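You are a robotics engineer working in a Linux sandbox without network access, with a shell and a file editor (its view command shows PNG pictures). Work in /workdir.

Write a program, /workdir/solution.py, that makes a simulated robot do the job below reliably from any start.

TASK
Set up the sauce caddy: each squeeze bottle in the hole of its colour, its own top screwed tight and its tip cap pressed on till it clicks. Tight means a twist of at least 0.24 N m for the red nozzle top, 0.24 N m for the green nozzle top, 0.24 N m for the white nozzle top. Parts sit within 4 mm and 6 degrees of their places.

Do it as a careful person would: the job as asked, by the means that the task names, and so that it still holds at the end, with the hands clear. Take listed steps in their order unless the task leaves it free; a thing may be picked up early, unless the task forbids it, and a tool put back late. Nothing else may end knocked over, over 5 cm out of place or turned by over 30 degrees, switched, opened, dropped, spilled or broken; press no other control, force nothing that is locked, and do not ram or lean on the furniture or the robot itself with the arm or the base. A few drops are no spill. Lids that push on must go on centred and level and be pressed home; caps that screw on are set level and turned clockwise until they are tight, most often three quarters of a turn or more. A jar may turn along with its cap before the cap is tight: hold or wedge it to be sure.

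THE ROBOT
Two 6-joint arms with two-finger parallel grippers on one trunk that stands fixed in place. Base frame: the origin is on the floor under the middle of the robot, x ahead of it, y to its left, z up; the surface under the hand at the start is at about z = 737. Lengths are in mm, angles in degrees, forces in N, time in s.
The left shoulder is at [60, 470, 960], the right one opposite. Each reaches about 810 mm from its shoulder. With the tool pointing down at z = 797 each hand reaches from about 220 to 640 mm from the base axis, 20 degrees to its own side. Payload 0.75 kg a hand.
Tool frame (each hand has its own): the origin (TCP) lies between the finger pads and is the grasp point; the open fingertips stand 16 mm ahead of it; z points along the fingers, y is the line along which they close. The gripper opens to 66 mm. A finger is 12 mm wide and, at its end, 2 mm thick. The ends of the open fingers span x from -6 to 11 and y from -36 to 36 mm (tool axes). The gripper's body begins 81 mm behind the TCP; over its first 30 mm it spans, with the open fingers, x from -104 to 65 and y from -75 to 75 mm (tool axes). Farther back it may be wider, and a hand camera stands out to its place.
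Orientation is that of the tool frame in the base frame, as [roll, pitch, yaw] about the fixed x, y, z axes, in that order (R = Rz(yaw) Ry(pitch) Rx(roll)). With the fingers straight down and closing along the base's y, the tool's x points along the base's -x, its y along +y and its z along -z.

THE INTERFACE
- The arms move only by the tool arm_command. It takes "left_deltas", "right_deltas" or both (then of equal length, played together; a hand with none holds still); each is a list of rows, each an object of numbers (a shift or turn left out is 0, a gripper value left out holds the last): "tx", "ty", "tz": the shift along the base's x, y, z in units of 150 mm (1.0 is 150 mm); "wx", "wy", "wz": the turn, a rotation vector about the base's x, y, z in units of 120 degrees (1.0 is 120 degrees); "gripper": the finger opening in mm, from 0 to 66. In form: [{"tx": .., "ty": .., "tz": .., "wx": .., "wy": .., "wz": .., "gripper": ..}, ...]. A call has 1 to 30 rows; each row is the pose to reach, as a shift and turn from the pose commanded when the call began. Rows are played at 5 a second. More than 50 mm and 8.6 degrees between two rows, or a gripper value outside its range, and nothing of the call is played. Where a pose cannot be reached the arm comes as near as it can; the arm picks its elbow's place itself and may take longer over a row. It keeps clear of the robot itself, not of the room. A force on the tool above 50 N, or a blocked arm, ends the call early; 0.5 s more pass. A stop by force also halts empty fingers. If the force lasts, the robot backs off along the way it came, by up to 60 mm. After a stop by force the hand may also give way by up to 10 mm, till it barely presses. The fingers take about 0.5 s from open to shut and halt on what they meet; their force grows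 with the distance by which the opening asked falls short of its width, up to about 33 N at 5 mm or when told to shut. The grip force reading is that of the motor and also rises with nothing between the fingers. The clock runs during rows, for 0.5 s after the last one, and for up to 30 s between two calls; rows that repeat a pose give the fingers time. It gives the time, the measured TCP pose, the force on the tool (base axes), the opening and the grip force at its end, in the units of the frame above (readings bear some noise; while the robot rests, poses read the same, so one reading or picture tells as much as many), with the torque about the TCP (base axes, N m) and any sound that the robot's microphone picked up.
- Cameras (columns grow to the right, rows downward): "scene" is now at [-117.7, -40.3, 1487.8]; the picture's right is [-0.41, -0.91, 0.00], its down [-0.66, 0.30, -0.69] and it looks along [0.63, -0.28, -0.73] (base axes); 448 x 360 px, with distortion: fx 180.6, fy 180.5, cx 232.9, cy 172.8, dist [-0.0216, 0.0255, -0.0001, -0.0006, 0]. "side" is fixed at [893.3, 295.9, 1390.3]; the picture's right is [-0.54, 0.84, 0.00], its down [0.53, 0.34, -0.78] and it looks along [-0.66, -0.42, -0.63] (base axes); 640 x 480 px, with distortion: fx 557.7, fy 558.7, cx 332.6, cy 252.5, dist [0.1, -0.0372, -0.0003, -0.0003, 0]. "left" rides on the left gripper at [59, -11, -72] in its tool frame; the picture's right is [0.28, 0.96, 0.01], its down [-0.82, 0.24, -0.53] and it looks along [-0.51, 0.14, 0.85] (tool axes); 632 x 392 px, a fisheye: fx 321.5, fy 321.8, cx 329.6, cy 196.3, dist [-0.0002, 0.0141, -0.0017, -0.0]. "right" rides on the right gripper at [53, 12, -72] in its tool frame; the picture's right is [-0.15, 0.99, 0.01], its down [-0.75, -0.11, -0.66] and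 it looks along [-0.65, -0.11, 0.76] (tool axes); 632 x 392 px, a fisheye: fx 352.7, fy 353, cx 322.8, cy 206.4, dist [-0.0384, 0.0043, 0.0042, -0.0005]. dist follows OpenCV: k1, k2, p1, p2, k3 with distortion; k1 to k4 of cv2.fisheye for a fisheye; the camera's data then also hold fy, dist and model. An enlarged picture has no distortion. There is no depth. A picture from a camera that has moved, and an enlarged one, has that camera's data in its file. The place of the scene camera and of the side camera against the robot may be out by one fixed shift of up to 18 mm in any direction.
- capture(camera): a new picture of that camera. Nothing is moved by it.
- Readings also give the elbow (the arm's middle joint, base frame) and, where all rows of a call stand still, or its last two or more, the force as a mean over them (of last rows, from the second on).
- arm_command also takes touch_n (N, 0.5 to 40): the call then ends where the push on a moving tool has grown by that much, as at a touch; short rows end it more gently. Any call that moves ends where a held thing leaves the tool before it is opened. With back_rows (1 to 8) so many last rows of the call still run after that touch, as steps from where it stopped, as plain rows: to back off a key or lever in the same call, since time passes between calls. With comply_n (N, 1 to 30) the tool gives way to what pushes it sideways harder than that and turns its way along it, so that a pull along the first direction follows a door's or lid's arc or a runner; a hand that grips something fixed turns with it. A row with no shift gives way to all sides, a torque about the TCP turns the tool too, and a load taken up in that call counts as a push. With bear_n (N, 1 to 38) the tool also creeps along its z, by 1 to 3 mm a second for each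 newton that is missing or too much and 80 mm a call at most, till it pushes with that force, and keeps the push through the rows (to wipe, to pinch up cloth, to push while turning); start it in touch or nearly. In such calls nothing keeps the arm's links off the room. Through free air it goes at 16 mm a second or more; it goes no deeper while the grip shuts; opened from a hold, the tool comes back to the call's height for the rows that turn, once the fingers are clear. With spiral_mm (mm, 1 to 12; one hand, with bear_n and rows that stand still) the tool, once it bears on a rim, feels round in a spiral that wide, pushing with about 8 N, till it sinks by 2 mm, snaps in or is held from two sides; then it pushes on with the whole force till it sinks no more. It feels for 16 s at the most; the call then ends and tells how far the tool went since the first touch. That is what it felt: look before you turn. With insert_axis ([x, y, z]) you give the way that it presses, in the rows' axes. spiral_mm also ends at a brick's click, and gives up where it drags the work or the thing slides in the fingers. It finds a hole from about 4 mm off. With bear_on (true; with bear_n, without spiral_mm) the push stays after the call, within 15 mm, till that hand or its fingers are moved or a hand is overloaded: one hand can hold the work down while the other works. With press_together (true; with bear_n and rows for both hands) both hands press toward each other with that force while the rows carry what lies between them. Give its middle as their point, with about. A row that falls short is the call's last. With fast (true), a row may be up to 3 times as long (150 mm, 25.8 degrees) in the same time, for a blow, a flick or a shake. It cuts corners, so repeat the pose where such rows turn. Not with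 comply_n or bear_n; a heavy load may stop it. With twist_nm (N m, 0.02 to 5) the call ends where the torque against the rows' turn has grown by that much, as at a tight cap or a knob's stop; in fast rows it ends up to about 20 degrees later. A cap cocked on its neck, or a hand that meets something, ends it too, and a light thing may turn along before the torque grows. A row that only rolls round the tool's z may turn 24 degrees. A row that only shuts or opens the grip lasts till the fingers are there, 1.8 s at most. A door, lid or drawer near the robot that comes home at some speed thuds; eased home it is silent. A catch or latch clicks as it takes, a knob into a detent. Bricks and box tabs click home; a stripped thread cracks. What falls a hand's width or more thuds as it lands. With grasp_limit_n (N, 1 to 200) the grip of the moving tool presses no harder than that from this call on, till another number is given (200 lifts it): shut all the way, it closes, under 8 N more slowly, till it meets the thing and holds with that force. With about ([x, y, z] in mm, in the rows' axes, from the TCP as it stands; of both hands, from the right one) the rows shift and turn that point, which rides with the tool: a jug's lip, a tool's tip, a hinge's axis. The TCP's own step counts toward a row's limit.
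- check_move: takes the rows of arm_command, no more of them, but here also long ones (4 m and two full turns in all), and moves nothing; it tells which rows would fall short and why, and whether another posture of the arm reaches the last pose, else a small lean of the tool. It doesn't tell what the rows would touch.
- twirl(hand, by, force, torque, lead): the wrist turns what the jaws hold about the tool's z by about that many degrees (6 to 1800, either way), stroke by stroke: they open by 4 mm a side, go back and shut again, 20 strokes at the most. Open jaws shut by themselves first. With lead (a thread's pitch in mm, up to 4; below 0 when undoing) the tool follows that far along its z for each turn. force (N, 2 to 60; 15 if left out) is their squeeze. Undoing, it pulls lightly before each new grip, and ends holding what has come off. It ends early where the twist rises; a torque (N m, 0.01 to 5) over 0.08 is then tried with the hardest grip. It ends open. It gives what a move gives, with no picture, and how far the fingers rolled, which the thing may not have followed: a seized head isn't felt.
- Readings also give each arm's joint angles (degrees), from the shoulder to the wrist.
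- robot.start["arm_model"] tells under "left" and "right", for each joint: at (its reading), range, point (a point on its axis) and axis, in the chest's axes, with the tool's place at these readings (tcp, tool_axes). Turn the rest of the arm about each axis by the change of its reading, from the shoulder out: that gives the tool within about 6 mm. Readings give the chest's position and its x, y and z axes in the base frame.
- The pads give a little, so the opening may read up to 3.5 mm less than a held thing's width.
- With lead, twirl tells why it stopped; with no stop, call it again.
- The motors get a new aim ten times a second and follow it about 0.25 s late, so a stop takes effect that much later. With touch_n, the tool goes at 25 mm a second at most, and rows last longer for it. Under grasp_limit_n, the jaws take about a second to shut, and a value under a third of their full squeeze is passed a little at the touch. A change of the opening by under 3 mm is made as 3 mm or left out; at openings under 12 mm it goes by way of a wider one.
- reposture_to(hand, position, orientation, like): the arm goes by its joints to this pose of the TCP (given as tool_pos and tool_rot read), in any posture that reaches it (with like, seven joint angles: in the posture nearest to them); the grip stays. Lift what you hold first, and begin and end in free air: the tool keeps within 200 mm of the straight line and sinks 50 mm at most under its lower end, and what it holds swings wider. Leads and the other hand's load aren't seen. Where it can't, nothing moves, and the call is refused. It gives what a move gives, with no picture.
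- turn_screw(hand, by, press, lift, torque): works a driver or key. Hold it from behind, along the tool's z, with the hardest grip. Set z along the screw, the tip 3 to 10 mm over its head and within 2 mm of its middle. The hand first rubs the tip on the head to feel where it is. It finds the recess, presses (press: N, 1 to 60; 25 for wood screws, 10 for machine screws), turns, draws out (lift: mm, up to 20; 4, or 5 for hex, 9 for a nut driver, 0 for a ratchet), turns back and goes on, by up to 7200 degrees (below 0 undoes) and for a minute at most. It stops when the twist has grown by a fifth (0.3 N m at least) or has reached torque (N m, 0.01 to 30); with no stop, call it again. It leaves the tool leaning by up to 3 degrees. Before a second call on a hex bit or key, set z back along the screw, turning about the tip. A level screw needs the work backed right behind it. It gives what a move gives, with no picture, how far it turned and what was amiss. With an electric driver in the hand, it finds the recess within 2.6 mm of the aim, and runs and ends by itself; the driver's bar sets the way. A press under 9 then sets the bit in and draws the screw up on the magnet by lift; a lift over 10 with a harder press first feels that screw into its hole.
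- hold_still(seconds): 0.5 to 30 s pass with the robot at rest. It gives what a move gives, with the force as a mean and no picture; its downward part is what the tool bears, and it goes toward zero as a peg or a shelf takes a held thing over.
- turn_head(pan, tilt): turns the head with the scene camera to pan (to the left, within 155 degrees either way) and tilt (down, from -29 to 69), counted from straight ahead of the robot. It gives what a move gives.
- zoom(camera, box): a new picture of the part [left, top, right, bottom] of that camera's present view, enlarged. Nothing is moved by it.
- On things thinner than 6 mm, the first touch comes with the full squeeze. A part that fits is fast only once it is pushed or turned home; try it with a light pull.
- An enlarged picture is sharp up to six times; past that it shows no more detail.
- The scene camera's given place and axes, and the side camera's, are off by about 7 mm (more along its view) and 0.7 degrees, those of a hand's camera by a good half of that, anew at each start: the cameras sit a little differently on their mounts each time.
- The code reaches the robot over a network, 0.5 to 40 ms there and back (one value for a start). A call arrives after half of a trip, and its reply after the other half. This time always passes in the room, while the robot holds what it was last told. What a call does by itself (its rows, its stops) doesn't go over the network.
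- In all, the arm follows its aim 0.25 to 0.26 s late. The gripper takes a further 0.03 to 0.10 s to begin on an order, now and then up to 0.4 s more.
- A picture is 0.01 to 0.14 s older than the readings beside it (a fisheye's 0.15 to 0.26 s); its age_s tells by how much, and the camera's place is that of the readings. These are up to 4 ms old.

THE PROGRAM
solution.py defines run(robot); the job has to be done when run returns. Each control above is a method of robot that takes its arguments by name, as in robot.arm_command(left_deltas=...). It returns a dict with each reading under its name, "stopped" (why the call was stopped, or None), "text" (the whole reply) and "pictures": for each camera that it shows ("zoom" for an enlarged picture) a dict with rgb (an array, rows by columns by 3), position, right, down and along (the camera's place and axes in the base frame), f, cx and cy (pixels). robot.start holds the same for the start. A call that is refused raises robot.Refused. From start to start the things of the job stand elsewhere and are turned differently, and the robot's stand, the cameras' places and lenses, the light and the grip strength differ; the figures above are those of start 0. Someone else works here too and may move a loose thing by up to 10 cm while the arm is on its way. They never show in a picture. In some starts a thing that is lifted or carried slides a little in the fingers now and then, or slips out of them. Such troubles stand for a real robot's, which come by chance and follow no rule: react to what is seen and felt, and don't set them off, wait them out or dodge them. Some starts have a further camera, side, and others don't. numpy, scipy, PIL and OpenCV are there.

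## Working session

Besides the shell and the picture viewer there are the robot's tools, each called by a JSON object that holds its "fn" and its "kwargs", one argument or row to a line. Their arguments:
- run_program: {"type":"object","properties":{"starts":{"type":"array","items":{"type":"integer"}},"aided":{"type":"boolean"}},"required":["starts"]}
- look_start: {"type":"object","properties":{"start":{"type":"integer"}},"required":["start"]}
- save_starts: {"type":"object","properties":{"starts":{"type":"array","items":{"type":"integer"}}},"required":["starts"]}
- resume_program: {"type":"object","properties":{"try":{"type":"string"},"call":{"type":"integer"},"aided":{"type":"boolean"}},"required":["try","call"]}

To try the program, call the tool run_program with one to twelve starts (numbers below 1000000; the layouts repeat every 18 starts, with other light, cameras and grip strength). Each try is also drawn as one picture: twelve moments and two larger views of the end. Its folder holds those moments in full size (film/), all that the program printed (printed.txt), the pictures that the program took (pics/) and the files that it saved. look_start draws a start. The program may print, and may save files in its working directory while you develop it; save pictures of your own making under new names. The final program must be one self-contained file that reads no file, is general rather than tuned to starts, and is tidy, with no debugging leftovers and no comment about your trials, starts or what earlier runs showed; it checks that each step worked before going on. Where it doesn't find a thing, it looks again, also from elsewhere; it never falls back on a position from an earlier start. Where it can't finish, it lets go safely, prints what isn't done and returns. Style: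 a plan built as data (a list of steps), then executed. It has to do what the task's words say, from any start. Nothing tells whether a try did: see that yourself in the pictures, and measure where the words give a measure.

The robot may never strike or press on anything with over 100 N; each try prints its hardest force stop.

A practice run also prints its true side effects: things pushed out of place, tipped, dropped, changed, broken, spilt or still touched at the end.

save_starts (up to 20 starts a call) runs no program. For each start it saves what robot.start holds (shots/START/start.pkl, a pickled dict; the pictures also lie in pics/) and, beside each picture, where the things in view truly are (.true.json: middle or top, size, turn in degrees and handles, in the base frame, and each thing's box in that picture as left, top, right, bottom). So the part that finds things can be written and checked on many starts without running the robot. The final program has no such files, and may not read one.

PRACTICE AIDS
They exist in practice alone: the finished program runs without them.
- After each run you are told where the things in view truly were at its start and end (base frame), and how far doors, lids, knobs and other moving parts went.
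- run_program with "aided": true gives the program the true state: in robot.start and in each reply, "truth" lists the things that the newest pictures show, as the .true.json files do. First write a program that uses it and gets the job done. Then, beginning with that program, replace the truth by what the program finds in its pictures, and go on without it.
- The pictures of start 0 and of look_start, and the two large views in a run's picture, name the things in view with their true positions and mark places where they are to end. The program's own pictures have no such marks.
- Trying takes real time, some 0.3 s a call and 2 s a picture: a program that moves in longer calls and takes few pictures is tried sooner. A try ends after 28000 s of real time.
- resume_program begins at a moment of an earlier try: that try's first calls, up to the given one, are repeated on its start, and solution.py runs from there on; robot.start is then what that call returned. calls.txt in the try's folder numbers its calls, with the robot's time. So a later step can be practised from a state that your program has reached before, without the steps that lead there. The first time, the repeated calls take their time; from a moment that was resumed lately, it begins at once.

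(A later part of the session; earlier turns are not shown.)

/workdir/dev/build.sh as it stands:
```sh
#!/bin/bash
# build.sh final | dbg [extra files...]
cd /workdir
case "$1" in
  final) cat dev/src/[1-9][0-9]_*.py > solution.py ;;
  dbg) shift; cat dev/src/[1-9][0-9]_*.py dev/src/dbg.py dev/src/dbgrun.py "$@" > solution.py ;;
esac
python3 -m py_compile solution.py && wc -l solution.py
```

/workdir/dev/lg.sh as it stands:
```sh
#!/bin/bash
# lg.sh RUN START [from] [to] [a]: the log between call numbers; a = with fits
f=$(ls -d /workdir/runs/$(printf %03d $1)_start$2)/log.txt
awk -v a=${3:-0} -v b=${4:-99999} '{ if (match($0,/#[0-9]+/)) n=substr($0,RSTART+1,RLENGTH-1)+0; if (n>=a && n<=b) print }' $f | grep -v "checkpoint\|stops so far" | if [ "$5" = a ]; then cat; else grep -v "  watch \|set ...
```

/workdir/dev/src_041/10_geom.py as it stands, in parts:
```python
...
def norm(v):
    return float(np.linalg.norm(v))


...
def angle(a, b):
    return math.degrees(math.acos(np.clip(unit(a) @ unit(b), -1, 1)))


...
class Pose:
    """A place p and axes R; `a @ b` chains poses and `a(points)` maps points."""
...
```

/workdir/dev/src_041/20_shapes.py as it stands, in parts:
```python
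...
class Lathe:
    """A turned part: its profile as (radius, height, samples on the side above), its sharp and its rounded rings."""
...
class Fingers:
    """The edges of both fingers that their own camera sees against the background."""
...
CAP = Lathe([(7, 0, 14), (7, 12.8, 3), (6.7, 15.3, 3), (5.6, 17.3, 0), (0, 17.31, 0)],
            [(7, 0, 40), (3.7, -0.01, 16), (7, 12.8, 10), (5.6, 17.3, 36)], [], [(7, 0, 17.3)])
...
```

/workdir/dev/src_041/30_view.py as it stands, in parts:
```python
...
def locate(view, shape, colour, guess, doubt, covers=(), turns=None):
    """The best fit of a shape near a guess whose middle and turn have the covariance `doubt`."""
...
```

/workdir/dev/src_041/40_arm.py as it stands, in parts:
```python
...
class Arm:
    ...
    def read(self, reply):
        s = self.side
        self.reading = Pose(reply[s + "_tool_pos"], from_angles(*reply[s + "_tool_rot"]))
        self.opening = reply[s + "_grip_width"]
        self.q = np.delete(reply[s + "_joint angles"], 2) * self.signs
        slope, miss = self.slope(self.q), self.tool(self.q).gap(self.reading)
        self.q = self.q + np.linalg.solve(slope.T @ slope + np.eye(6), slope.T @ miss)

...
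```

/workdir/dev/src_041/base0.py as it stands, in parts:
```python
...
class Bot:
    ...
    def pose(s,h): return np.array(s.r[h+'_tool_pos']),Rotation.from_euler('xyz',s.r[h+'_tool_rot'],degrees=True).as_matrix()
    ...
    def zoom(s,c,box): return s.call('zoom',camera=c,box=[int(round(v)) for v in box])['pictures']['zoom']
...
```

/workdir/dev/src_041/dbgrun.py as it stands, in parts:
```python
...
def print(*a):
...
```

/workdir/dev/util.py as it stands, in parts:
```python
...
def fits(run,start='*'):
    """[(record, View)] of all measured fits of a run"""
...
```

View /tmp/m.png

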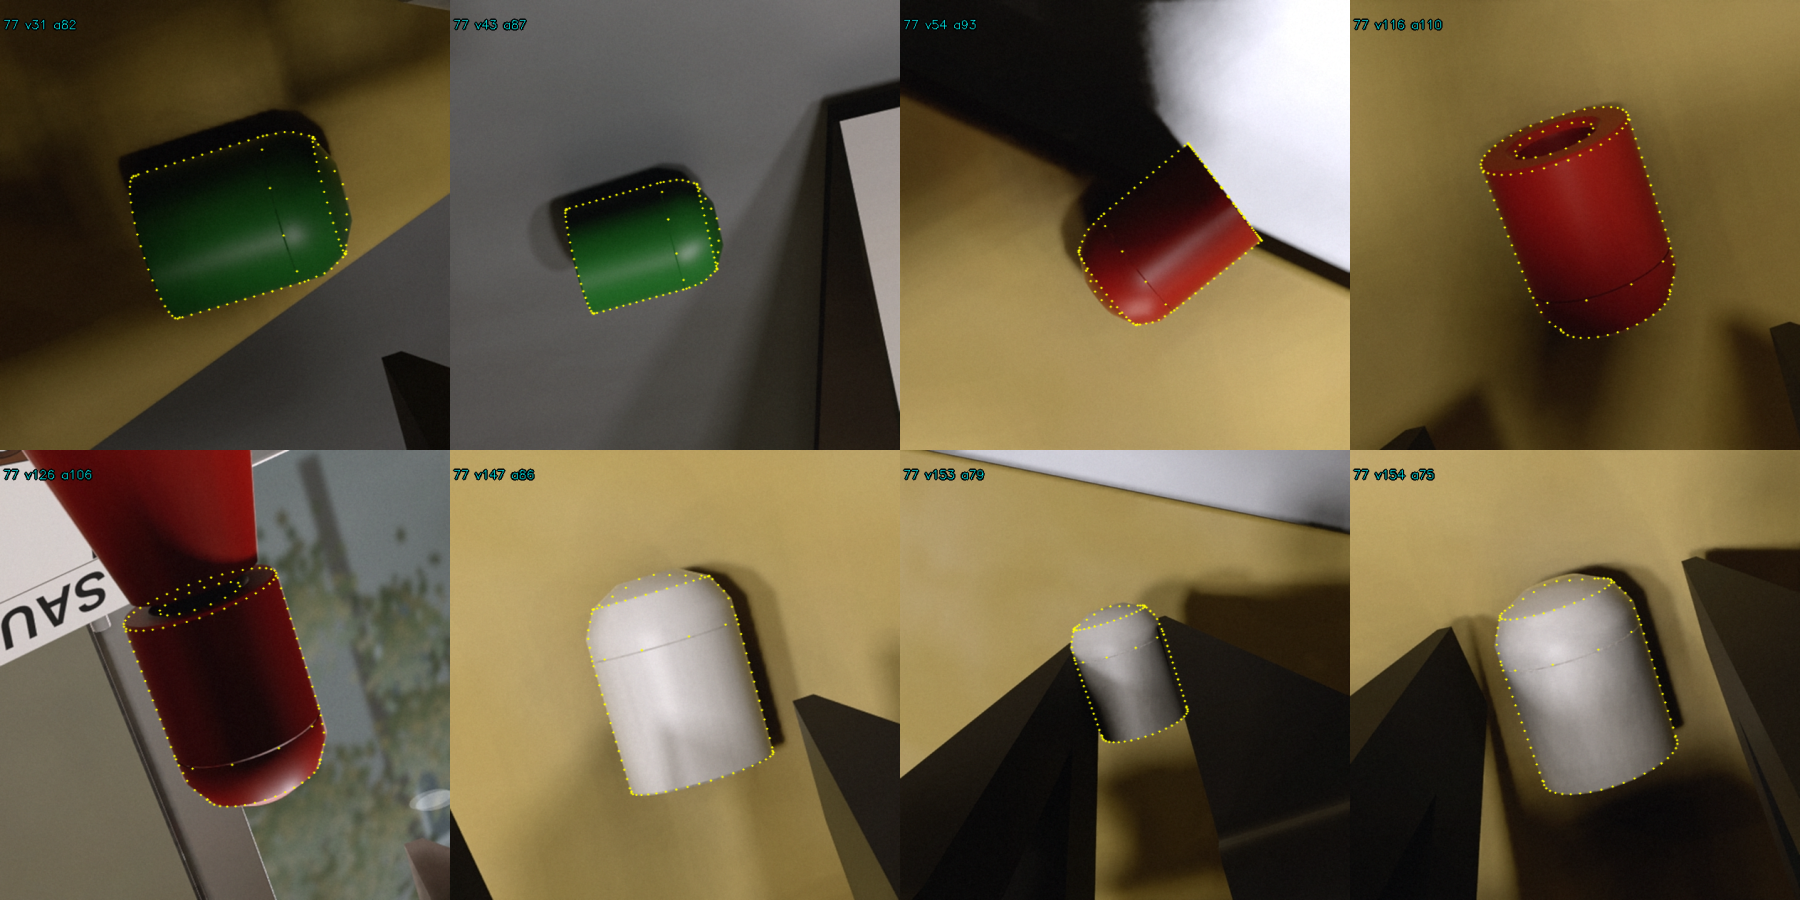

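```bash
cd /workdir && cat > dev/t21.py <<'EOF'
exec(open('/workdir/dev/util.py').read())
from multiprocessing import Pool
NEW = Lathe([(7, 0, 14), (7, 12.8, 3), (6.7, 15.3, 3), (5.6, 17.3, 3), (2.6, 18.6, 0), (0, 19, 0)],
            [(7, 0, 40), (3.7, -0.01, 16), (7, 12.8, 10), (5.6, 17.3, 36)], [], [(7, 0, 19)])
def one(s):
  out=[]
  for r,v,rep in fits(41,s):
    if r['shape']=='CAP' and r['ok'] and not r['parts']:
        cov=[((globals()[n] if isinstance(n,str) else Fingers(n)),Pose(p,R)) for n,p,R in r['covers'] if n is not None]
        G=Pose(*r['guess']); d=norm(v.eye-G.p)
        if d>400: continue
        a,b=(locate(v,S,r['colour'],G,r['doubt'],cov,r['turns']) for S in (CAP,NEW))
        out.append((s,r['k'],angle(a.pose.axis,v.eye-a.pose.p),a.score,b.score,norm(a.pose.p-b.pose.p),angle(a.pose.axis,b.pose.axis)))
  return out
if __name__=='__main__':
    D=np.array(sum(Pool(4).map(one,[66,67,68,69,70,71,72,74]),[]))
    print(len(D))
    for lo,hi in((0,30),(30,60),(60,80),(80,100),(100,130),(130,180)):
        m=D[(D[:,2]>=lo)&(D[:,2]<hi)]
        if len(m): print(lo,hi,len(m),m[:,3:].mean(0),m[:,5:].max(0),(m[:,4]-m[:,3]).min())
EOF
nproc; time python3 dev/t21.py; cat dev/src/35_find.py | sed -n 1,110p
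```

```text
Shell command timed out.
Tool interaction exceeded 880.0 seconds.
```

```bash

```

```text
(no output)
```

```bash
cd /workdir && pkill -f t21.py; nproc; free -g | head -2; sed -i 's/sum(Pool(4).map(one,\[66,67,68,69,70,71,72,74\]),\[\])/sum(map(one,[66,68,70,74]),[])/' dev/t21.py && time timeout 400 python3 dev/t21.py
```

```text
2
               total        used        free      shared  buff/cache   available
Mem:               3           0           3           0           0           3
148
0 30 30 [0.69 0.69 0.   0.01] [0.02 0.06] -0.003275606794046926
30 60 45 [0.79 0.79 0.01 0.01] [0.05 0.08] -0.04645698761197459
60 80 10 [0.69 0.72 0.21 0.29] [1.81 1.66] -0.026478009749650755
80 100 3 [0.69 0.7  0.45 0.14] [1.33 0.34] -0.005976890442376703
100 130 57 [0.69 0.7  0.02 0.03] [0.95 0.39] -0.009845912919573485
130 180 3 [0.66 0.67 0.01 0.1 ] [0.02 0.16] -0.00017683508481780574
real	1m22.825s
user	1m19.702s
sys	0m2.999s
```

```bash
cd /workdir && cat dev/pan.py | head -50; cat dev/replay.py | head -40; cat dev/mockall.sh
```

```text
"""collects first panoramas with truth into dev/pans.pkl"""
exec(open('/workdir/dev/util.py').read())
P=pickle.load(open('/workdir/dev/pans.pkl','rb')) if os.path.exists('/workdir/dev/pans.pkl') else {}
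for d in sorted(glob.glob('/workdir/runs/*_start*')):
    S=int(d.split('start')[-1])
    if S in P or int(d.split('/')[-1][:3])<23 or not os.path.exists(d+'/log.pkl'): continue
    f=open(d+'/log.pkl','rb'); tiles=[]; T={}; st=None; cap=None
    try:
        while len(tiles)<6:
            n,kw,r=pickle.load(f); T.update({t['name']:t for t in r.get('truth') or []}); st=st or r
            if n=='capture' and kw['camera']=='scene': cap=r['pictures']['scene']
            if n=='turn_head': tiles=[]; th=r
            if n=='zoom' and kw['camera']=='scene': tiles.append(r['pictures']['zoom'])
    except EOFError: continue
    if T and 'left' in st['pictures']: P[S]=dict(tiles=tiles,truth=T,start=st,cap=cap,turn=th,d=d)
pickle.dump(P,open('/workdir/dev/pans.pkl','wb')); print({k:v['d'][14:17] for k,v in P.items()})
"""python3 dev/replay.py RUN START : replays a run's replies into the present solution.py (in /tmp/replay) while the calls agree in name"""
import sys,os,glob,pickle,cv2
d=glob.glob(f'/workdir/runs/{int(sys.argv[1]):03d}_start{sys.argv[2]}')[0]; src=open('/workdir/solution.py').read()
os.makedirs('/tmp/replay',exist_ok=True); os.chdir('/tmp/replay'); [os.remove(f) for f in glob.glob('*')]
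fh=open(d+'/log.pkl','rb')
def nxt(name):
    try: n,kw,r=pickle.load(fh)
    except EOFError: print('end of log at',name); os._exit(0)
    if n!=name: print('diverged',n,name); os._exit(0)
    for p in r.get('pictures',{}).values(): p['rgb']=cv2.imdecode(p['rgb'],1)[...,::-1].copy()
    return r
class R:
    class Refused(Exception): pass
    def __init__(s): s.start=nxt('start')
    def __getattr__(s,n): return lambda **kw: nxt(n)
G={'__name__':'sol'}; exec(compile(src,'solution.py','exec'),G); G['run'](R())
#!/bin/bash
export OMP_NUM_THREADS=1 OPENBLAS_NUM_THREADS=1
for s in ${STARTS:-0 1 2 3 4 5 6 7 8 9 10 11 12 13 14 15 16 17}; do echo $s; done | xargs -P2 -I{} sh -c "python3 /workdir/dev/mock.py {} quick $* 2>&1 | tail -1 | cut -c1-420"
```

```bash
cd /workdir && cat dev/src/35_find.py
```

```text
# ---------------------------------------------------------------- finding things that may lie anywhere

COLOURS = "red", "green", "white"
BOARD = np.array([420.0, 150.0, 10.0])  # half its length, half its width, its thickness
RESTS = {BOTTLE: ([0], [90]), TOP: ([0], [123]), CAP: ([90], [0, 180])}  # usual and rare leans of the axis


def underside(shape, pose):
    """The height of the lowest point of a turned part."""
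    return float((pose.p[2] + shape.h * pose.axis[2] - shape.r * norm(pose.axis[:2])).min())


def resting(shape, R, point):
    """The pose of a part that lies with given axes on a point."""
    pose = Pose(point - R @ shape.middle, R)
    return pose + (point[2] - underside(shape, pose)) * Z


def settled(shape, axis):
    """The axes of a part that has come to rest with its axis near a direction."""
    lean = min(sum(RESTS[shape], []), key=lambda lean: abs(lean - angle(axis, Z)))
    return rz(heading(axis)) @ ry(lean)


def level_grid(frame, half_x, half_y, step):
    xs, ys = (np.arange(-(half // step), half // step + 1) * step for half in (half_x, half_y))
    return frame(np.dstack([*np.meshgrid(xs, ys), np.zeros((len(ys), len(xs)))]))


def support(board, point, overhang=0.0):
    """The point below on the board, or beside it on the table."""
    local = board.inv(point)
    return board([local[0], local[1], 0 if (np.abs(local[:2]) < BOARD[:2] + overhang).all() else -BOARD[2]])


def find_board(view, height):
    """The middle of the board's face, with y toward the far side, or None."""
    found, step = [], 4
    light = np.log(cv2.blur(view.rgb.astype(np.float32), (3, 3)) + 20)
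    yellow = np.clip(light[..., 1] - light[..., 2], 0, 0.4)
    length, width = (2 * BOARD[:2] / step).astype(int)
    for yaw in range(-130, -49):
        grid = level_grid(Pose([440, 0, height], rz(yaw)), 720, 400, step)
        flat = view.sample(yellow, grid)
        inner, outer = (cv2.boxFilter(flat, -1, (length + rim, width + rim), normalize=False) for rim in (0, 10))
        core = cv2.boxFilter(flat, -1, (length - 10, width - 10), normalize=False)
        total = ((inner - core) - (outer - inner)) / (10 * (length + width))
        found.append((total.max(), Pose(grid.reshape(-1, 3)[total.argmax()], rz(yaw))))
    contrast, board = max(found, key=lambda item: item[0])
    return board if contrast > 0.05 else None


def label_colours(view, pose):
    """The colours of the caddy's labels, in the order of its holes."""
    shares = [{colour: view.sample(view.colour(colour), level_grid(pose @ Pose(label), 28, 9, 3)).mean()
               for colour in COLOURS} for label in CADDY.LABELS]
    return max(permutations(COLOURS), key=lambda order: sum(share[colour] for share, colour in zip(shares, order)))


def label_rows(view, board):
    """Poses of the caddy where something looks like its row of three labels."""
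    found, poses, pitch = [], [], 14
    step = norm(CADDY.HOLES[1] - CADDY.HOLES[0]) / pitch
    for yaw in range(0, 180, 3):
        grid = level_grid(Pose(board([0, 0, CADDY.PLATE]), rz(yaw)), 450, 450, step)
        maps = [view.sample(view.colour(colour), grid) for colour in COLOURS]
        maps = [np.clip(cv2.blur(m, (9, 3)) - cv2.blur(m, (11, 9)), 0, 0.35) for m in maps]
        total = np.max([np.roll(a, pitch, 1) + b + np.roll(c, -pitch, 1) for a, b, c in permutations(maps)], 0)
        total *= (np.abs(board.inv(grid)[..., :2]) < BOARD[:2] + 30).all(-1)
        found.append((total.max(), yaw, grid.reshape(-1, 3)[total.argmax()]))
    for _ in range(6):
        _, yaw, label = max(found, key=lambda item: item[0])
        found = [item for item in found if norm(item[2] - label) > 20 or abs(item[1] - yaw) > 7]
        poses += [Pose(label - R @ CADDY.LABELS[1], R) for R in rz([yaw, yaw + 180])]
    return poses


def find_caddy(view, shape, board, last):
    """The best fit of the caddy, with what stands in it, at its labels or round its last pose."""
    guesses = label_rows(view, board)
    part = last and view.part(last(CADDY.middle), 330)
    if part:
        away = unit((last.p - view.eye) * [1, 1, 0])
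        poses = [last.turned(rz(yaw), last.p) + far * away for yaw in range(-30, 31, 3) for far in range(-90, 91, 30)]
        guesses += [pose + (view.on_plane(view.project(pose.p), last.p[2]) - pose.p)
                    for _, pose in match(part, shape, None, poses, 100)]
    parts = [(view.part(guess(CADDY.middle), 200), guess) for guess in guesses]
    doubt, turns = np.diag([25, 25, 100, 0.3, 0.3, 9]), rz([0, -2, 2, -4, 4])
    return max((locate(part, shape, None, guess, doubt, turns=turns) for part, guess in parts if part),
               key=lambda fit: fit.score, default=Fit(None, 0, None))


def find_near(view, shape, colour, middle, leans, covers):
    """The best fit of a part whose middle is roughly known, however it is turned."""
    fits = []
    for lean in leans:
        guess = Pose(middle - ry(lean) @ shape.middle, ry(lean))
        tipped = [turn(15 * axis) for axis in rz(np.arange(0, 360, 45)) @ X]
        for turns in rz(np.arange(0, 360, 15).reshape(4, -1)) if lean % 180 else (None, tipped):
            fits.append(locate(view, shape, colour, guess, np.diag([16, 16, 9, 25, 25, 100]), covers, turns))
    return max(fits, key=lambda fit: fit.score)


def tint_of(view, shape, colour, board):
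    """How far each pixel looks as if it were on a part."""
    if colour != "white":
        return view.colour(colour)
    if shape.height == BOTTLE.height:  # a white bottle takes on the colour of the board below it
        return 1 - view.colour("red") - view.colour("green")
    pale = view.rgb.min(2)
    size = int(shape.size * view.focal[0] / (view.eye[2] - board.p[2]))
    rise = pale - np.float32(cv2.medianBlur(pale, 2 * min(size, 100) + 1))
    bright = np.minimum(view.rgb[..., 1] / (np.percentile(view.rgb[..., 1], 80) + 1), 1)
    return np.sqrt(view.colour("white")) * np.clip(rise / 50, 0, bright ** 2)


def find_part(view, shape, colour, leans, board, others, fingers):
    """Tries a part all over the board and round it; gives the best (merit, fit)."""
    step, found, results = 56, [], []
    turns = [rz(yaw) @ ry(lean) for lean in leans for yaw in range(0, 360, 20 if lean % 180 else 360)]
    view.cache["tint"] = tint_of(view, shape, colour, board)
    view.cache["own tint"] = view.cache["tint"].copy()
    for other, pose in others:
        view.cache["own tint"][view.outline(pose(other.hull))] = 0

    def likeliness(part, pose):
        inside = part.outline(pose(shape.hull))
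        size = 2 * int(0.6 * shape.radius * part.scale(pose.p)) + 3
        outside = (cv2.dilate(np.uint8(inside), np.ones((size, size))) > 0) & ~inside
        if not inside.any() or not outside.any():
            return 0.0
        own = part.cache["own tint"][inside].mean() + 1e-3
        contrast = 1 if shape.height == BOTTLE.height else max(0, 1 - 1.5 * part.cache["tint"][outside].mean() / own)
        at = board.inv(pose(shape.middle))[:2]
        stray = 0.25 * (np.abs(at) > BOARD[:2] + shape.radius).any() + (max(0, at[1] - BOARD[1] - 30) / 30) ** 2
        return min(1, 1.5 * own) * contrast / (1 + stray)

    for cell in level_grid(board, BOARD[0] + 90, BOARD[1] + 75, step).reshape(-1, 3):
        guesses = [resting(shape, R, support(board, cell)) for R in turns]
        part = view.part(guesses[0](shape.middle), shape.size / 2 + 0.7 * step)
        if part and part.cache["own tint"].max() > 0.3 and (not view.arm or norm(cell - view.eye) < 500):
            found += [(score * likeliness(part, pose), pose)
                      for score, pose in match(part, shape, colour, guesses, 0.6 * step, others + fingers, keep=6)]
    for _, pose in sorted(found, key=lambda item: -item[0]):
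        middle, rise = view.project(pose(shape.middle)), pose(shape.middle)[2] - underside(shape, pose)
        foot = support(board, view.on_plane(middle, board.p[2] + rise))
        pose = resting(shape, pose.R, support(board, view.on_plane(middle, foot[2] + rise)))
        part = view.part(pose(shape.middle), shape.size / 2 + 20)
        if len(results) < 6 and part and all(norm(pose.p - fit.pose.p) > 8 for _, fit in results):
            fit = locate(part, shape, colour, pose, np.diag([9, 9, 9, 16, 16, 36]), others + fingers)
            results.append((fit.score * likeliness(part, fit.pose), fit))
    return max(results, key=lambda item: item[0], default=(0, None))
```

```bash
cd /workdir && grep -l "pans.pkl" dev/*.py; cat dev/p2.py | head -40; sed -n 1,60p dev/mock.py
```

```text
dev/pan.py
dev/t13.py
dev/t8.py
dev/t9.py
exec(open('/workdir/dev/sub.py').read())
sub('75_survey.py','''        self.place(thing, self.floor, self.pose(self.floor).inv @ fit.pose, [4, 4, 2, 3, 3, 3])
        if not self.check(view, thing):
            self.lose(thing)
        thing.inspected = True
''','''        for pose, spread in self.rest_of(view, thing.shape, fit.pose), (fit.pose, [3] * 6):
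            self.place(thing, self.floor, self.pose(self.floor).inv @ pose, np.minimum(spread, 5))
            if self.check(view, thing, least=max(0.42, 0.85 * fit.score)):
                thing.inspected = True
                return
        self.lose(thing)
''')
p='/workdir/dev/mock.py'; s=open(p).read()
s=s.replace("s.r[h+'_torque']=[0,0,.6]","s.r[h+'_torque']=[0,0,.6*bool(job.staged and job.staged.top.known and job.belief[job.staged.top].p[2]<121)]").replace("            if rows and 'twist_nm' in kw and job.belief[job.staged.top].p[2]<121: ex['stopped']='twist'\n","")
open(p,'w').write(s)
"""kinematic dry run: python3 dev/mock.py START [flip] (no pictures; every sighting succeeds)"""
import sys,os,pickle,json,glob,numpy as np,time,types
s=int(sys.argv[1]); flip='flip' in sys.argv; verbose='v' in sys.argv
G={}
for _f in sorted(glob.glob('/workdir/dev/src/[1-9][0-9]_*.py')): exec(compile(open(_f).read(),_f,'exec'),G)
globals().update({k:v for k,v in G.items() if not k.startswith('__')})
np.set_printoptions(precision=0,suppress=True,linewidth=200)
st=pickle.load(open(f'/workdir/shots/{s}/start.pkl','rb')); T={}
for f in glob.glob(f'/workdir/shots/{s}/pics/*.true.json'):
    T.update({t['name']:t for t in json.load(open(f))['things'] if 'size' in t})
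NAMES={BOTTLE:'%s squeeze bottle',TOP:'%s nozzle top',CAP:'%s tip cap'}
J={}; rows_n=[0,0,0]
class Fake:
    class Refused(Exception): pass
    def __init__(s): s.start=st; s.r={k:v for k,v in st.items() if k not in('pictures','truth')}; s.r['text']=''; s.r['stopped']=None; s.arms={h:Arm(h,st) for h in('left','right')}; s.q={h:a.q for h,a in s.arms.items()}
    def arm_command(s,**kw):
        job=J['job']; ex={}; rows_n[1]+=1
        for h,a in s.arms.items():
            P0=a.tool(s.q[h]); last=np.zeros(6); rows=kw.get(h+'_deltas',[]); assert len(rows)<=30; rows_n[0]+=len(rows)
            for row in rows:
                d=np.array([row.get(k,0) for k in('tx','ty','tz','wx','wy','wz')])*np.repeat([150,120],3); g=P0.nudged(last).gap(P0.nudged(d)); last=d
                assert norm(g[:3])<=50 and (norm(g[3:])<=8.6 or norm(g[:3])<1e-3 and norm(g[3:])<24),g
                q=a.nearest(P0.nudged(d),s.q[h],0); s.q[h]=s.q[h] if q is None else q
                if 'gripper' in row:
                    w=row['gripper']; assert 0<=w<=66,w
                    if w==0: t=min(job.things[1:],key=lambda t:norm(job.middle(t)+(20*job.pose(t).axis if t.shape is BOTTLE else 0)-P0.p)); w=2*t.shape.radius-2
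                    s.r[h+'_grip_width']=w
            if kw.get('hand')==h: s.q[h]=np.delete(kw['like'],2)*a.signs; rows_n[2]+=1
            P=a.tool(s.q[h]); s.r[h+'_tool_pos']=list(P.p); s.r[h+'_tool_rot']=to_angles(P.R); s.r[h+'_joint angles']=list(np.insert(s.q[h]*a.signs,2,0)); s.r[h+'_torque']=[0,0,.6*bool(job.staged and job.staged.top.known and job.belief[job.staged.top].p[2]<121)]
        return dict(s.r,**ex)
    reposture_to=arm_command
    def __getattr__(s,n): return lambda **kw: dict(s.r,pictures={'zoom':st['pictures']['scene']})
Arm.softness=lambda s,q:(np.zeros(6),np.zeros(6)); Arm.strain=lambda s,q,f:np.zeros(6)
Rig.sight=Rig.sight_fingers=Surveyor.confirm=Rig.check=lambda s,*a,**k:True
Surveyor.panorama=lambda s,*a:types.SimpleNamespace(arm=None)
b=T['yellow drying board']; G['find_board']=lambda v,h:Pose(np.array(b['centre'])+[0,0,5],rz(b['yaw']))
def push(s,arm,most,enough): s.clicks+=1; return 16
Fitter.push=push
def seek(s,view,thing,least):
    t=T.get('wooden sauce caddy' if thing is s.caddy else NAMES[thing.shape]%thing.colour)
    if t is None: print('  missing',thing.name); t=dict(centre=[300,-330,b['centre'][2]+5+(7 if thing.shape is CAP else 23.5)],yaw=0,size=[0,0,47])
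    R=rz(t['yaw']+180*flip)@ry(90) if thing.shape is CAP else rz(t['yaw']); P=Pose(np.array(t['centre'],float)-R@([0,0,33] if thing is s.caddy else thing.shape.middle),R)
    if thing is s.caddy: s.holes=dict(zip(COLOURS,CADDY.HOLES))
    elif t.get('tilt',0) in(0,90): P=resting(thing.shape,R,support(s.board,P(thing.shape.middle)))
    s.place(thing,s.floor,s.pose(s.floor).inv@P,[1]*6); return 1
Surveyor.seek=seek
Rig.picture=lambda s,*a:None; Surveyor.rest_of=lambda s,v,sh,p:(p,[1]*6)
G['locate']=lambda view,shape,colour,pose,*a:Fit(pose,.8,None)
_init=Job.__init__
def init(s,r): _init(s,r); J['job']=s; s.belief.values[s.floor]=Pose([440,0,b['centre'][2]+5])
Job.__init__=init
out=[]
def P(*a):
    m=' '.join(map(str,a))
    if verbose: print('%5.0f'%(time.process_time()-t0),m)
    elif m.startswith(('trouble','not done','all three')): out.append(m)
G['print']=P
def wrap_(cls,name,fmt):
    f=getattr(cls,name)
    def g(s,*a,**k):
```

```bash
cd /workdir && dev/lg.sh 41 73 954 1075 | grep -v "^ v" | cut -c1-150 | head -50
```

```text
 #954 t1308 check_hold -> white bottle slid 0.8 mid [10.9 -0.4 5.2] ax [-1. 0.01 -0.07] w52.0
== #954 t1308 set the white top on
 #954 t1308 take white top right c43 q[32. 50. 80. -59. 26. 84.] tilt 41
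 #967 t1329 take -> width 44.2
 #969 t1331 check_hold -> white top slid 2.8 mid [-12.5 -0. 3.6] ax [-0.85 0.01 -0.53] w44.2
 #975 t1340 check_hold -> white top slid 6.2 mid [-12.3 0.1 3.8] ax [-0.89 0.01 -0.46] w43.9
 #977 t1343 check_hold -> white top slid 0.5 mid [-12.5 0.2 3.9] ax [-0.89 0. -0.46] w43.9
 #986 t1355 trace short by [1. 0.7 -0.9 0.2 -0.1 -0.3] F [-0.1, 1.2, 8.4] 
 #987 t1355 check_hold -> white top slid 3.0 mid [-11.6 0.2 3.2] ax [-0.9 0. -0.44] w43.9
 #987 t1355 sits_on -> False white top [0.8 2.7 124.6] lean 1.4 (<129.0)
 #989 t1357 check_hold -> white top slid 1.1 mid [-11.1 0.3 2.8] ax [-0.9 0. -0.43] w43.9
 #995 t1366 trace short by [-1.5 -0.3 -5.2 -0.4 0.3 0.1] F [0.5, -2.5, 9.7] 
 #996 t1366 check_hold -> white top slid 0.1 mid [-11.1 0.3 2.9] ax [-0.9 0. -0.43] w43.9
 #996 t1366 sits_on -> False white top [-0.3 -0. 131.5] lean 0.0 (<129.0)
 #998 t1368 check_hold -> white top slid 1.3 mid [-10.3 0.4 2.4] ax [-0.9 0. -0.44] w43.9
 #1002 t1375 trace short by [-0.3 -1.1 -6.3 -0.6 0.7 -0.2] F [1.5, 0.4, 10.6] 
 #1003 t1375 check_hold -> white top slid 1.0 mid [-10.5 0.4 2.4] ax [-0.9 0. -0.43] w43.9
 #1003 t1375 sits_on -> False white top [0.2 -1.1 131.1] lean 0.3 (<129.0)
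 #1005 t1376 check_hold -> white top slid 0.5 mid [-10.8 0.3 2.6] ax [-0.9 0. -0.43] w43.9
 #1013 t1388 trace short by [-2. 0.1 -6.7 -1. 0.5 0.2] F [3.1, -0.1, 12.2] 
 #1014 t1388 check_hold -> white top slid 2.7 mid [-12.2 0.2 3.6] ax [-0.9 0. -0.44] w43.9
 #1014 t1388 sits_on -> False white top [-1.3 -1.7 132.3] lean 1.9 (<129.0)
 #1016 t1389 check_hold -> white top slid 1.8 mid [-11.4 0.2 3.1] ax [-0.9 0. -0.43] w43.9
 #1024 t1401 trace short by [-2.2 -0.1 -7. -0.9 0.8 0.2] F [1.8, -0.9, 12.3] 
 #1025 t1401 check_hold -> white top slid 3.2 mid [-12.3 0.1 3.8] ax [-0.89 0.01 -0.45] w43.9
 #1025 t1401 sits_on -> False white top [-2.4 -2.6 132.3] lean 2.7 (<129.0)
 #1027 t1403 check_hold -> white top slid 1.4 mid [-12.9 0.1 4.2] ax [-0.9 0. -0.44] w43.9
 #1036 t1416 trace short by [1.2 0.8 -0.9 -0.2 0.1 -0.2] F [0.9, -0.5, 7.8] 
 #1037 t1416 check_hold -> white top slid 2.3 mid [-11.8 0.3 3.9] ax [-0.9 0.01 -0.43] w43.9
 #1037 t1416 sits_on -> False white top [1.1 2.7 124.5] lean 0.6 (<129.0)
 #1039 t1418 check_hold -> white top slid 0.8 mid [-11.5 0.3 3.5] ax [-0.9 0.01 -0.43] w43.9
 #1042 t1423 trace short by [-2.2 -0.9 -5.5 -0.7 0.7 0.1] F [2.0, 0.2, 4.9] 
 #1043 t1423 check_hold -> white top slid 3.6 mid [-12.6 0.2 4.2] ax [-0.89 0. -0.46] w43.9
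 #1043 t1423 sits_on -> False white top [-2. -3.8 131.8] lean 2.2 (<129.0)
== #1043 t1423 trouble: the white top doesn't go onto the white bottle
 #1044 t1423 check_hold -> white top slid 1.1 mid [-12.9 0.1 4.4] ax [-0.9 0. -0.44] w43.9
== #1045 t1425 trouble: there is no place to put the white top down
 #1046 t1425 check_hold -> white top slid 3.4 mid [-11.2 0.3 3.2] ax [-0.9 0. -0.43] w43.9
== #1047 t1439 trouble: there is no place to put the white top down
 #1048 t1439 check_hold -> white top slid 0.9 mid [-10.7 0.4 2.8] ax [-0.91 0. -0.42] w43.9
== #1049 t1453 trouble: there is no place to put the white top down
 #1050 t1453 check_hold -> white top slid 0.5 mid [-10.5 0.4 2.6] ax [-0.91 0. -0.42] w43.9
== #1051 t1466 trouble: there is no place to put the white top down
 #1052 t1466 check_hold -> white top slid 0.1 mid [-10.4 0.4 2.5] ax [-0.91 0. -0.42] w43.9
== #1053 t1480 trouble: there is no place to put the white top down
 #1054 t1480 check_hold -> white top slid 0.1 mid [-10.5 0.4 2.6] ax [-0.91 0. -0.42] w43.9
== #1055 t1494 trouble: there is no place to put the white top down
 #1056 t1494 check_hold -> white top slid 0.0 mid [-10.4 0.4 2.6] ax [-0.91 0. -0.42] w43.9
== #1057 t1507 trouble: there is no place to put the white top down
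 #1058 t1507 check_hold -> white top slid 0.1 mid [-10.5 0.4 2.6] ax [-0.91 0. -0.42] w43.9
```

```bash
cd /workdir && sed -n 92,103p runs/041_start77/calls.txt | cut -c1-150; cat > solution.py <<'EOF'
import cv2
def run(robot):
    p = robot.zoom(camera='right', box=[180, 90, 420, 330])['pictures']['zoom']
    cv2.imwrite('a.png', p['rgb'][..., ::-1])
    print([t for t in robot.capture(camera='right')['truth'] if t['name'] == 'green tip cap'])
EOF
```

```text
92 144.6 s zoom
93 145.2 s zoom
94 147.1 s arm_command
95 148.4 s arm_command
96 149.6 s arm_command
97 150.9 s arm_command
98 152.1 s arm_command
99 153.6 s arm_command
100 154.6 s arm_command
101 156.4 s arm_command
102 157.5 s arm_command
103 159.5 s arm_command
```

{"fn": "resume_program", "kwargs": {
  "try": "041_start77",
  "call": 100,
  "aided": true
}}

```text
start 77: the program ran to its end; ended at 155 s after 2 calls; force stops 0; side effects: none; picture: runs/042_start77/film.png
truly, at the start (base frame, mm): wooden sauce caddy middle [537.0, 62.0, 782.0], turned -58.0 degrees; red squeeze bottle middle [509.0, 282.0, 815.0], turned 155.0 degrees; green squeeze bottle middle [312.0, 218.0, 815.0], turned -120.0 degrees; white squeeze bottle middle [368.0, 137.0, 815.0], turned 25.0 degrees; red nozzle top middle [420.0, -151.0, 772.0], turned 1.0 degrees; red tip cap middle [358.0, -44.0, 756.0], turned 168.0 degrees; green nozzle top middle [508.0, -261.0, 772.0], turned -116.0 degrees; green tip cap middle [687.0, -239.0, 756.0], turned -105.0 degrees; white nozzle top middle [407.0, 46.0, 772.0], turned -170.0 degrees; white tip cap middle [672.0, -204.0, 756.0], turned -139.0 degrees; yellow drying board middle [486.0, 52.0, 744.0], turned -77.0 degrees
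truly, at the end (base frame, mm): wooden sauce caddy middle [537.0, 62.0, 782.0], turned -58.0 degrees; red squeeze bottle middle [509.0, 282.0, 815.0], turned 155.0 degrees; green squeeze bottle middle [312.0, 218.0, 815.0], turned -120.0 degrees; white squeeze bottle middle [368.0, 137.0, 815.0], turned 25.0 degrees; red nozzle top middle [420.0, -151.0, 772.0], turned 1.0 degrees; red tip cap middle [357.0, -42.0, 756.0], turned 90.0 degrees; green nozzle top middle [508.0, -261.0, 772.0], turned -116.0 degrees; green tip cap middle [688.0, -239.0, 756.0], turned -16.0 degrees; white nozzle top middle [407.0, 46.0, 772.0], turned -170.0 degrees; white tip cap middle [670.0, -202.0, 756.0], turned 137.0 degrees; sauce caddy leaflet middle [776.0, 23.0, 872.0], turned -76.0 degrees; yellow drying board middle [486.0, 52.0, 744.0], turned -77.0 degrees
[{'name': 'green tip cap', 'centre': [688.0, -239.0, 756.0], 'size': [14.0, 14.0, 19.0], 'yaw': -16.0, 'tilt': 90, 'foot_top_z': [748.0, 764.0]}]
```

```bash
cd /workdir && cp dev/src_040/../build.sh /dev/null; dev/build.sh dbg; ls runs/042_start77 runs/042_start77/pics
```

```text
2494 solution.py
runs/042_start77:
a.png
calls.txt
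film
film.png
pics
printed.txt
solution.py

runs/042_start77/pics:
118_zoom.json
118_zoom.png
119_right.json
119_right.png
```

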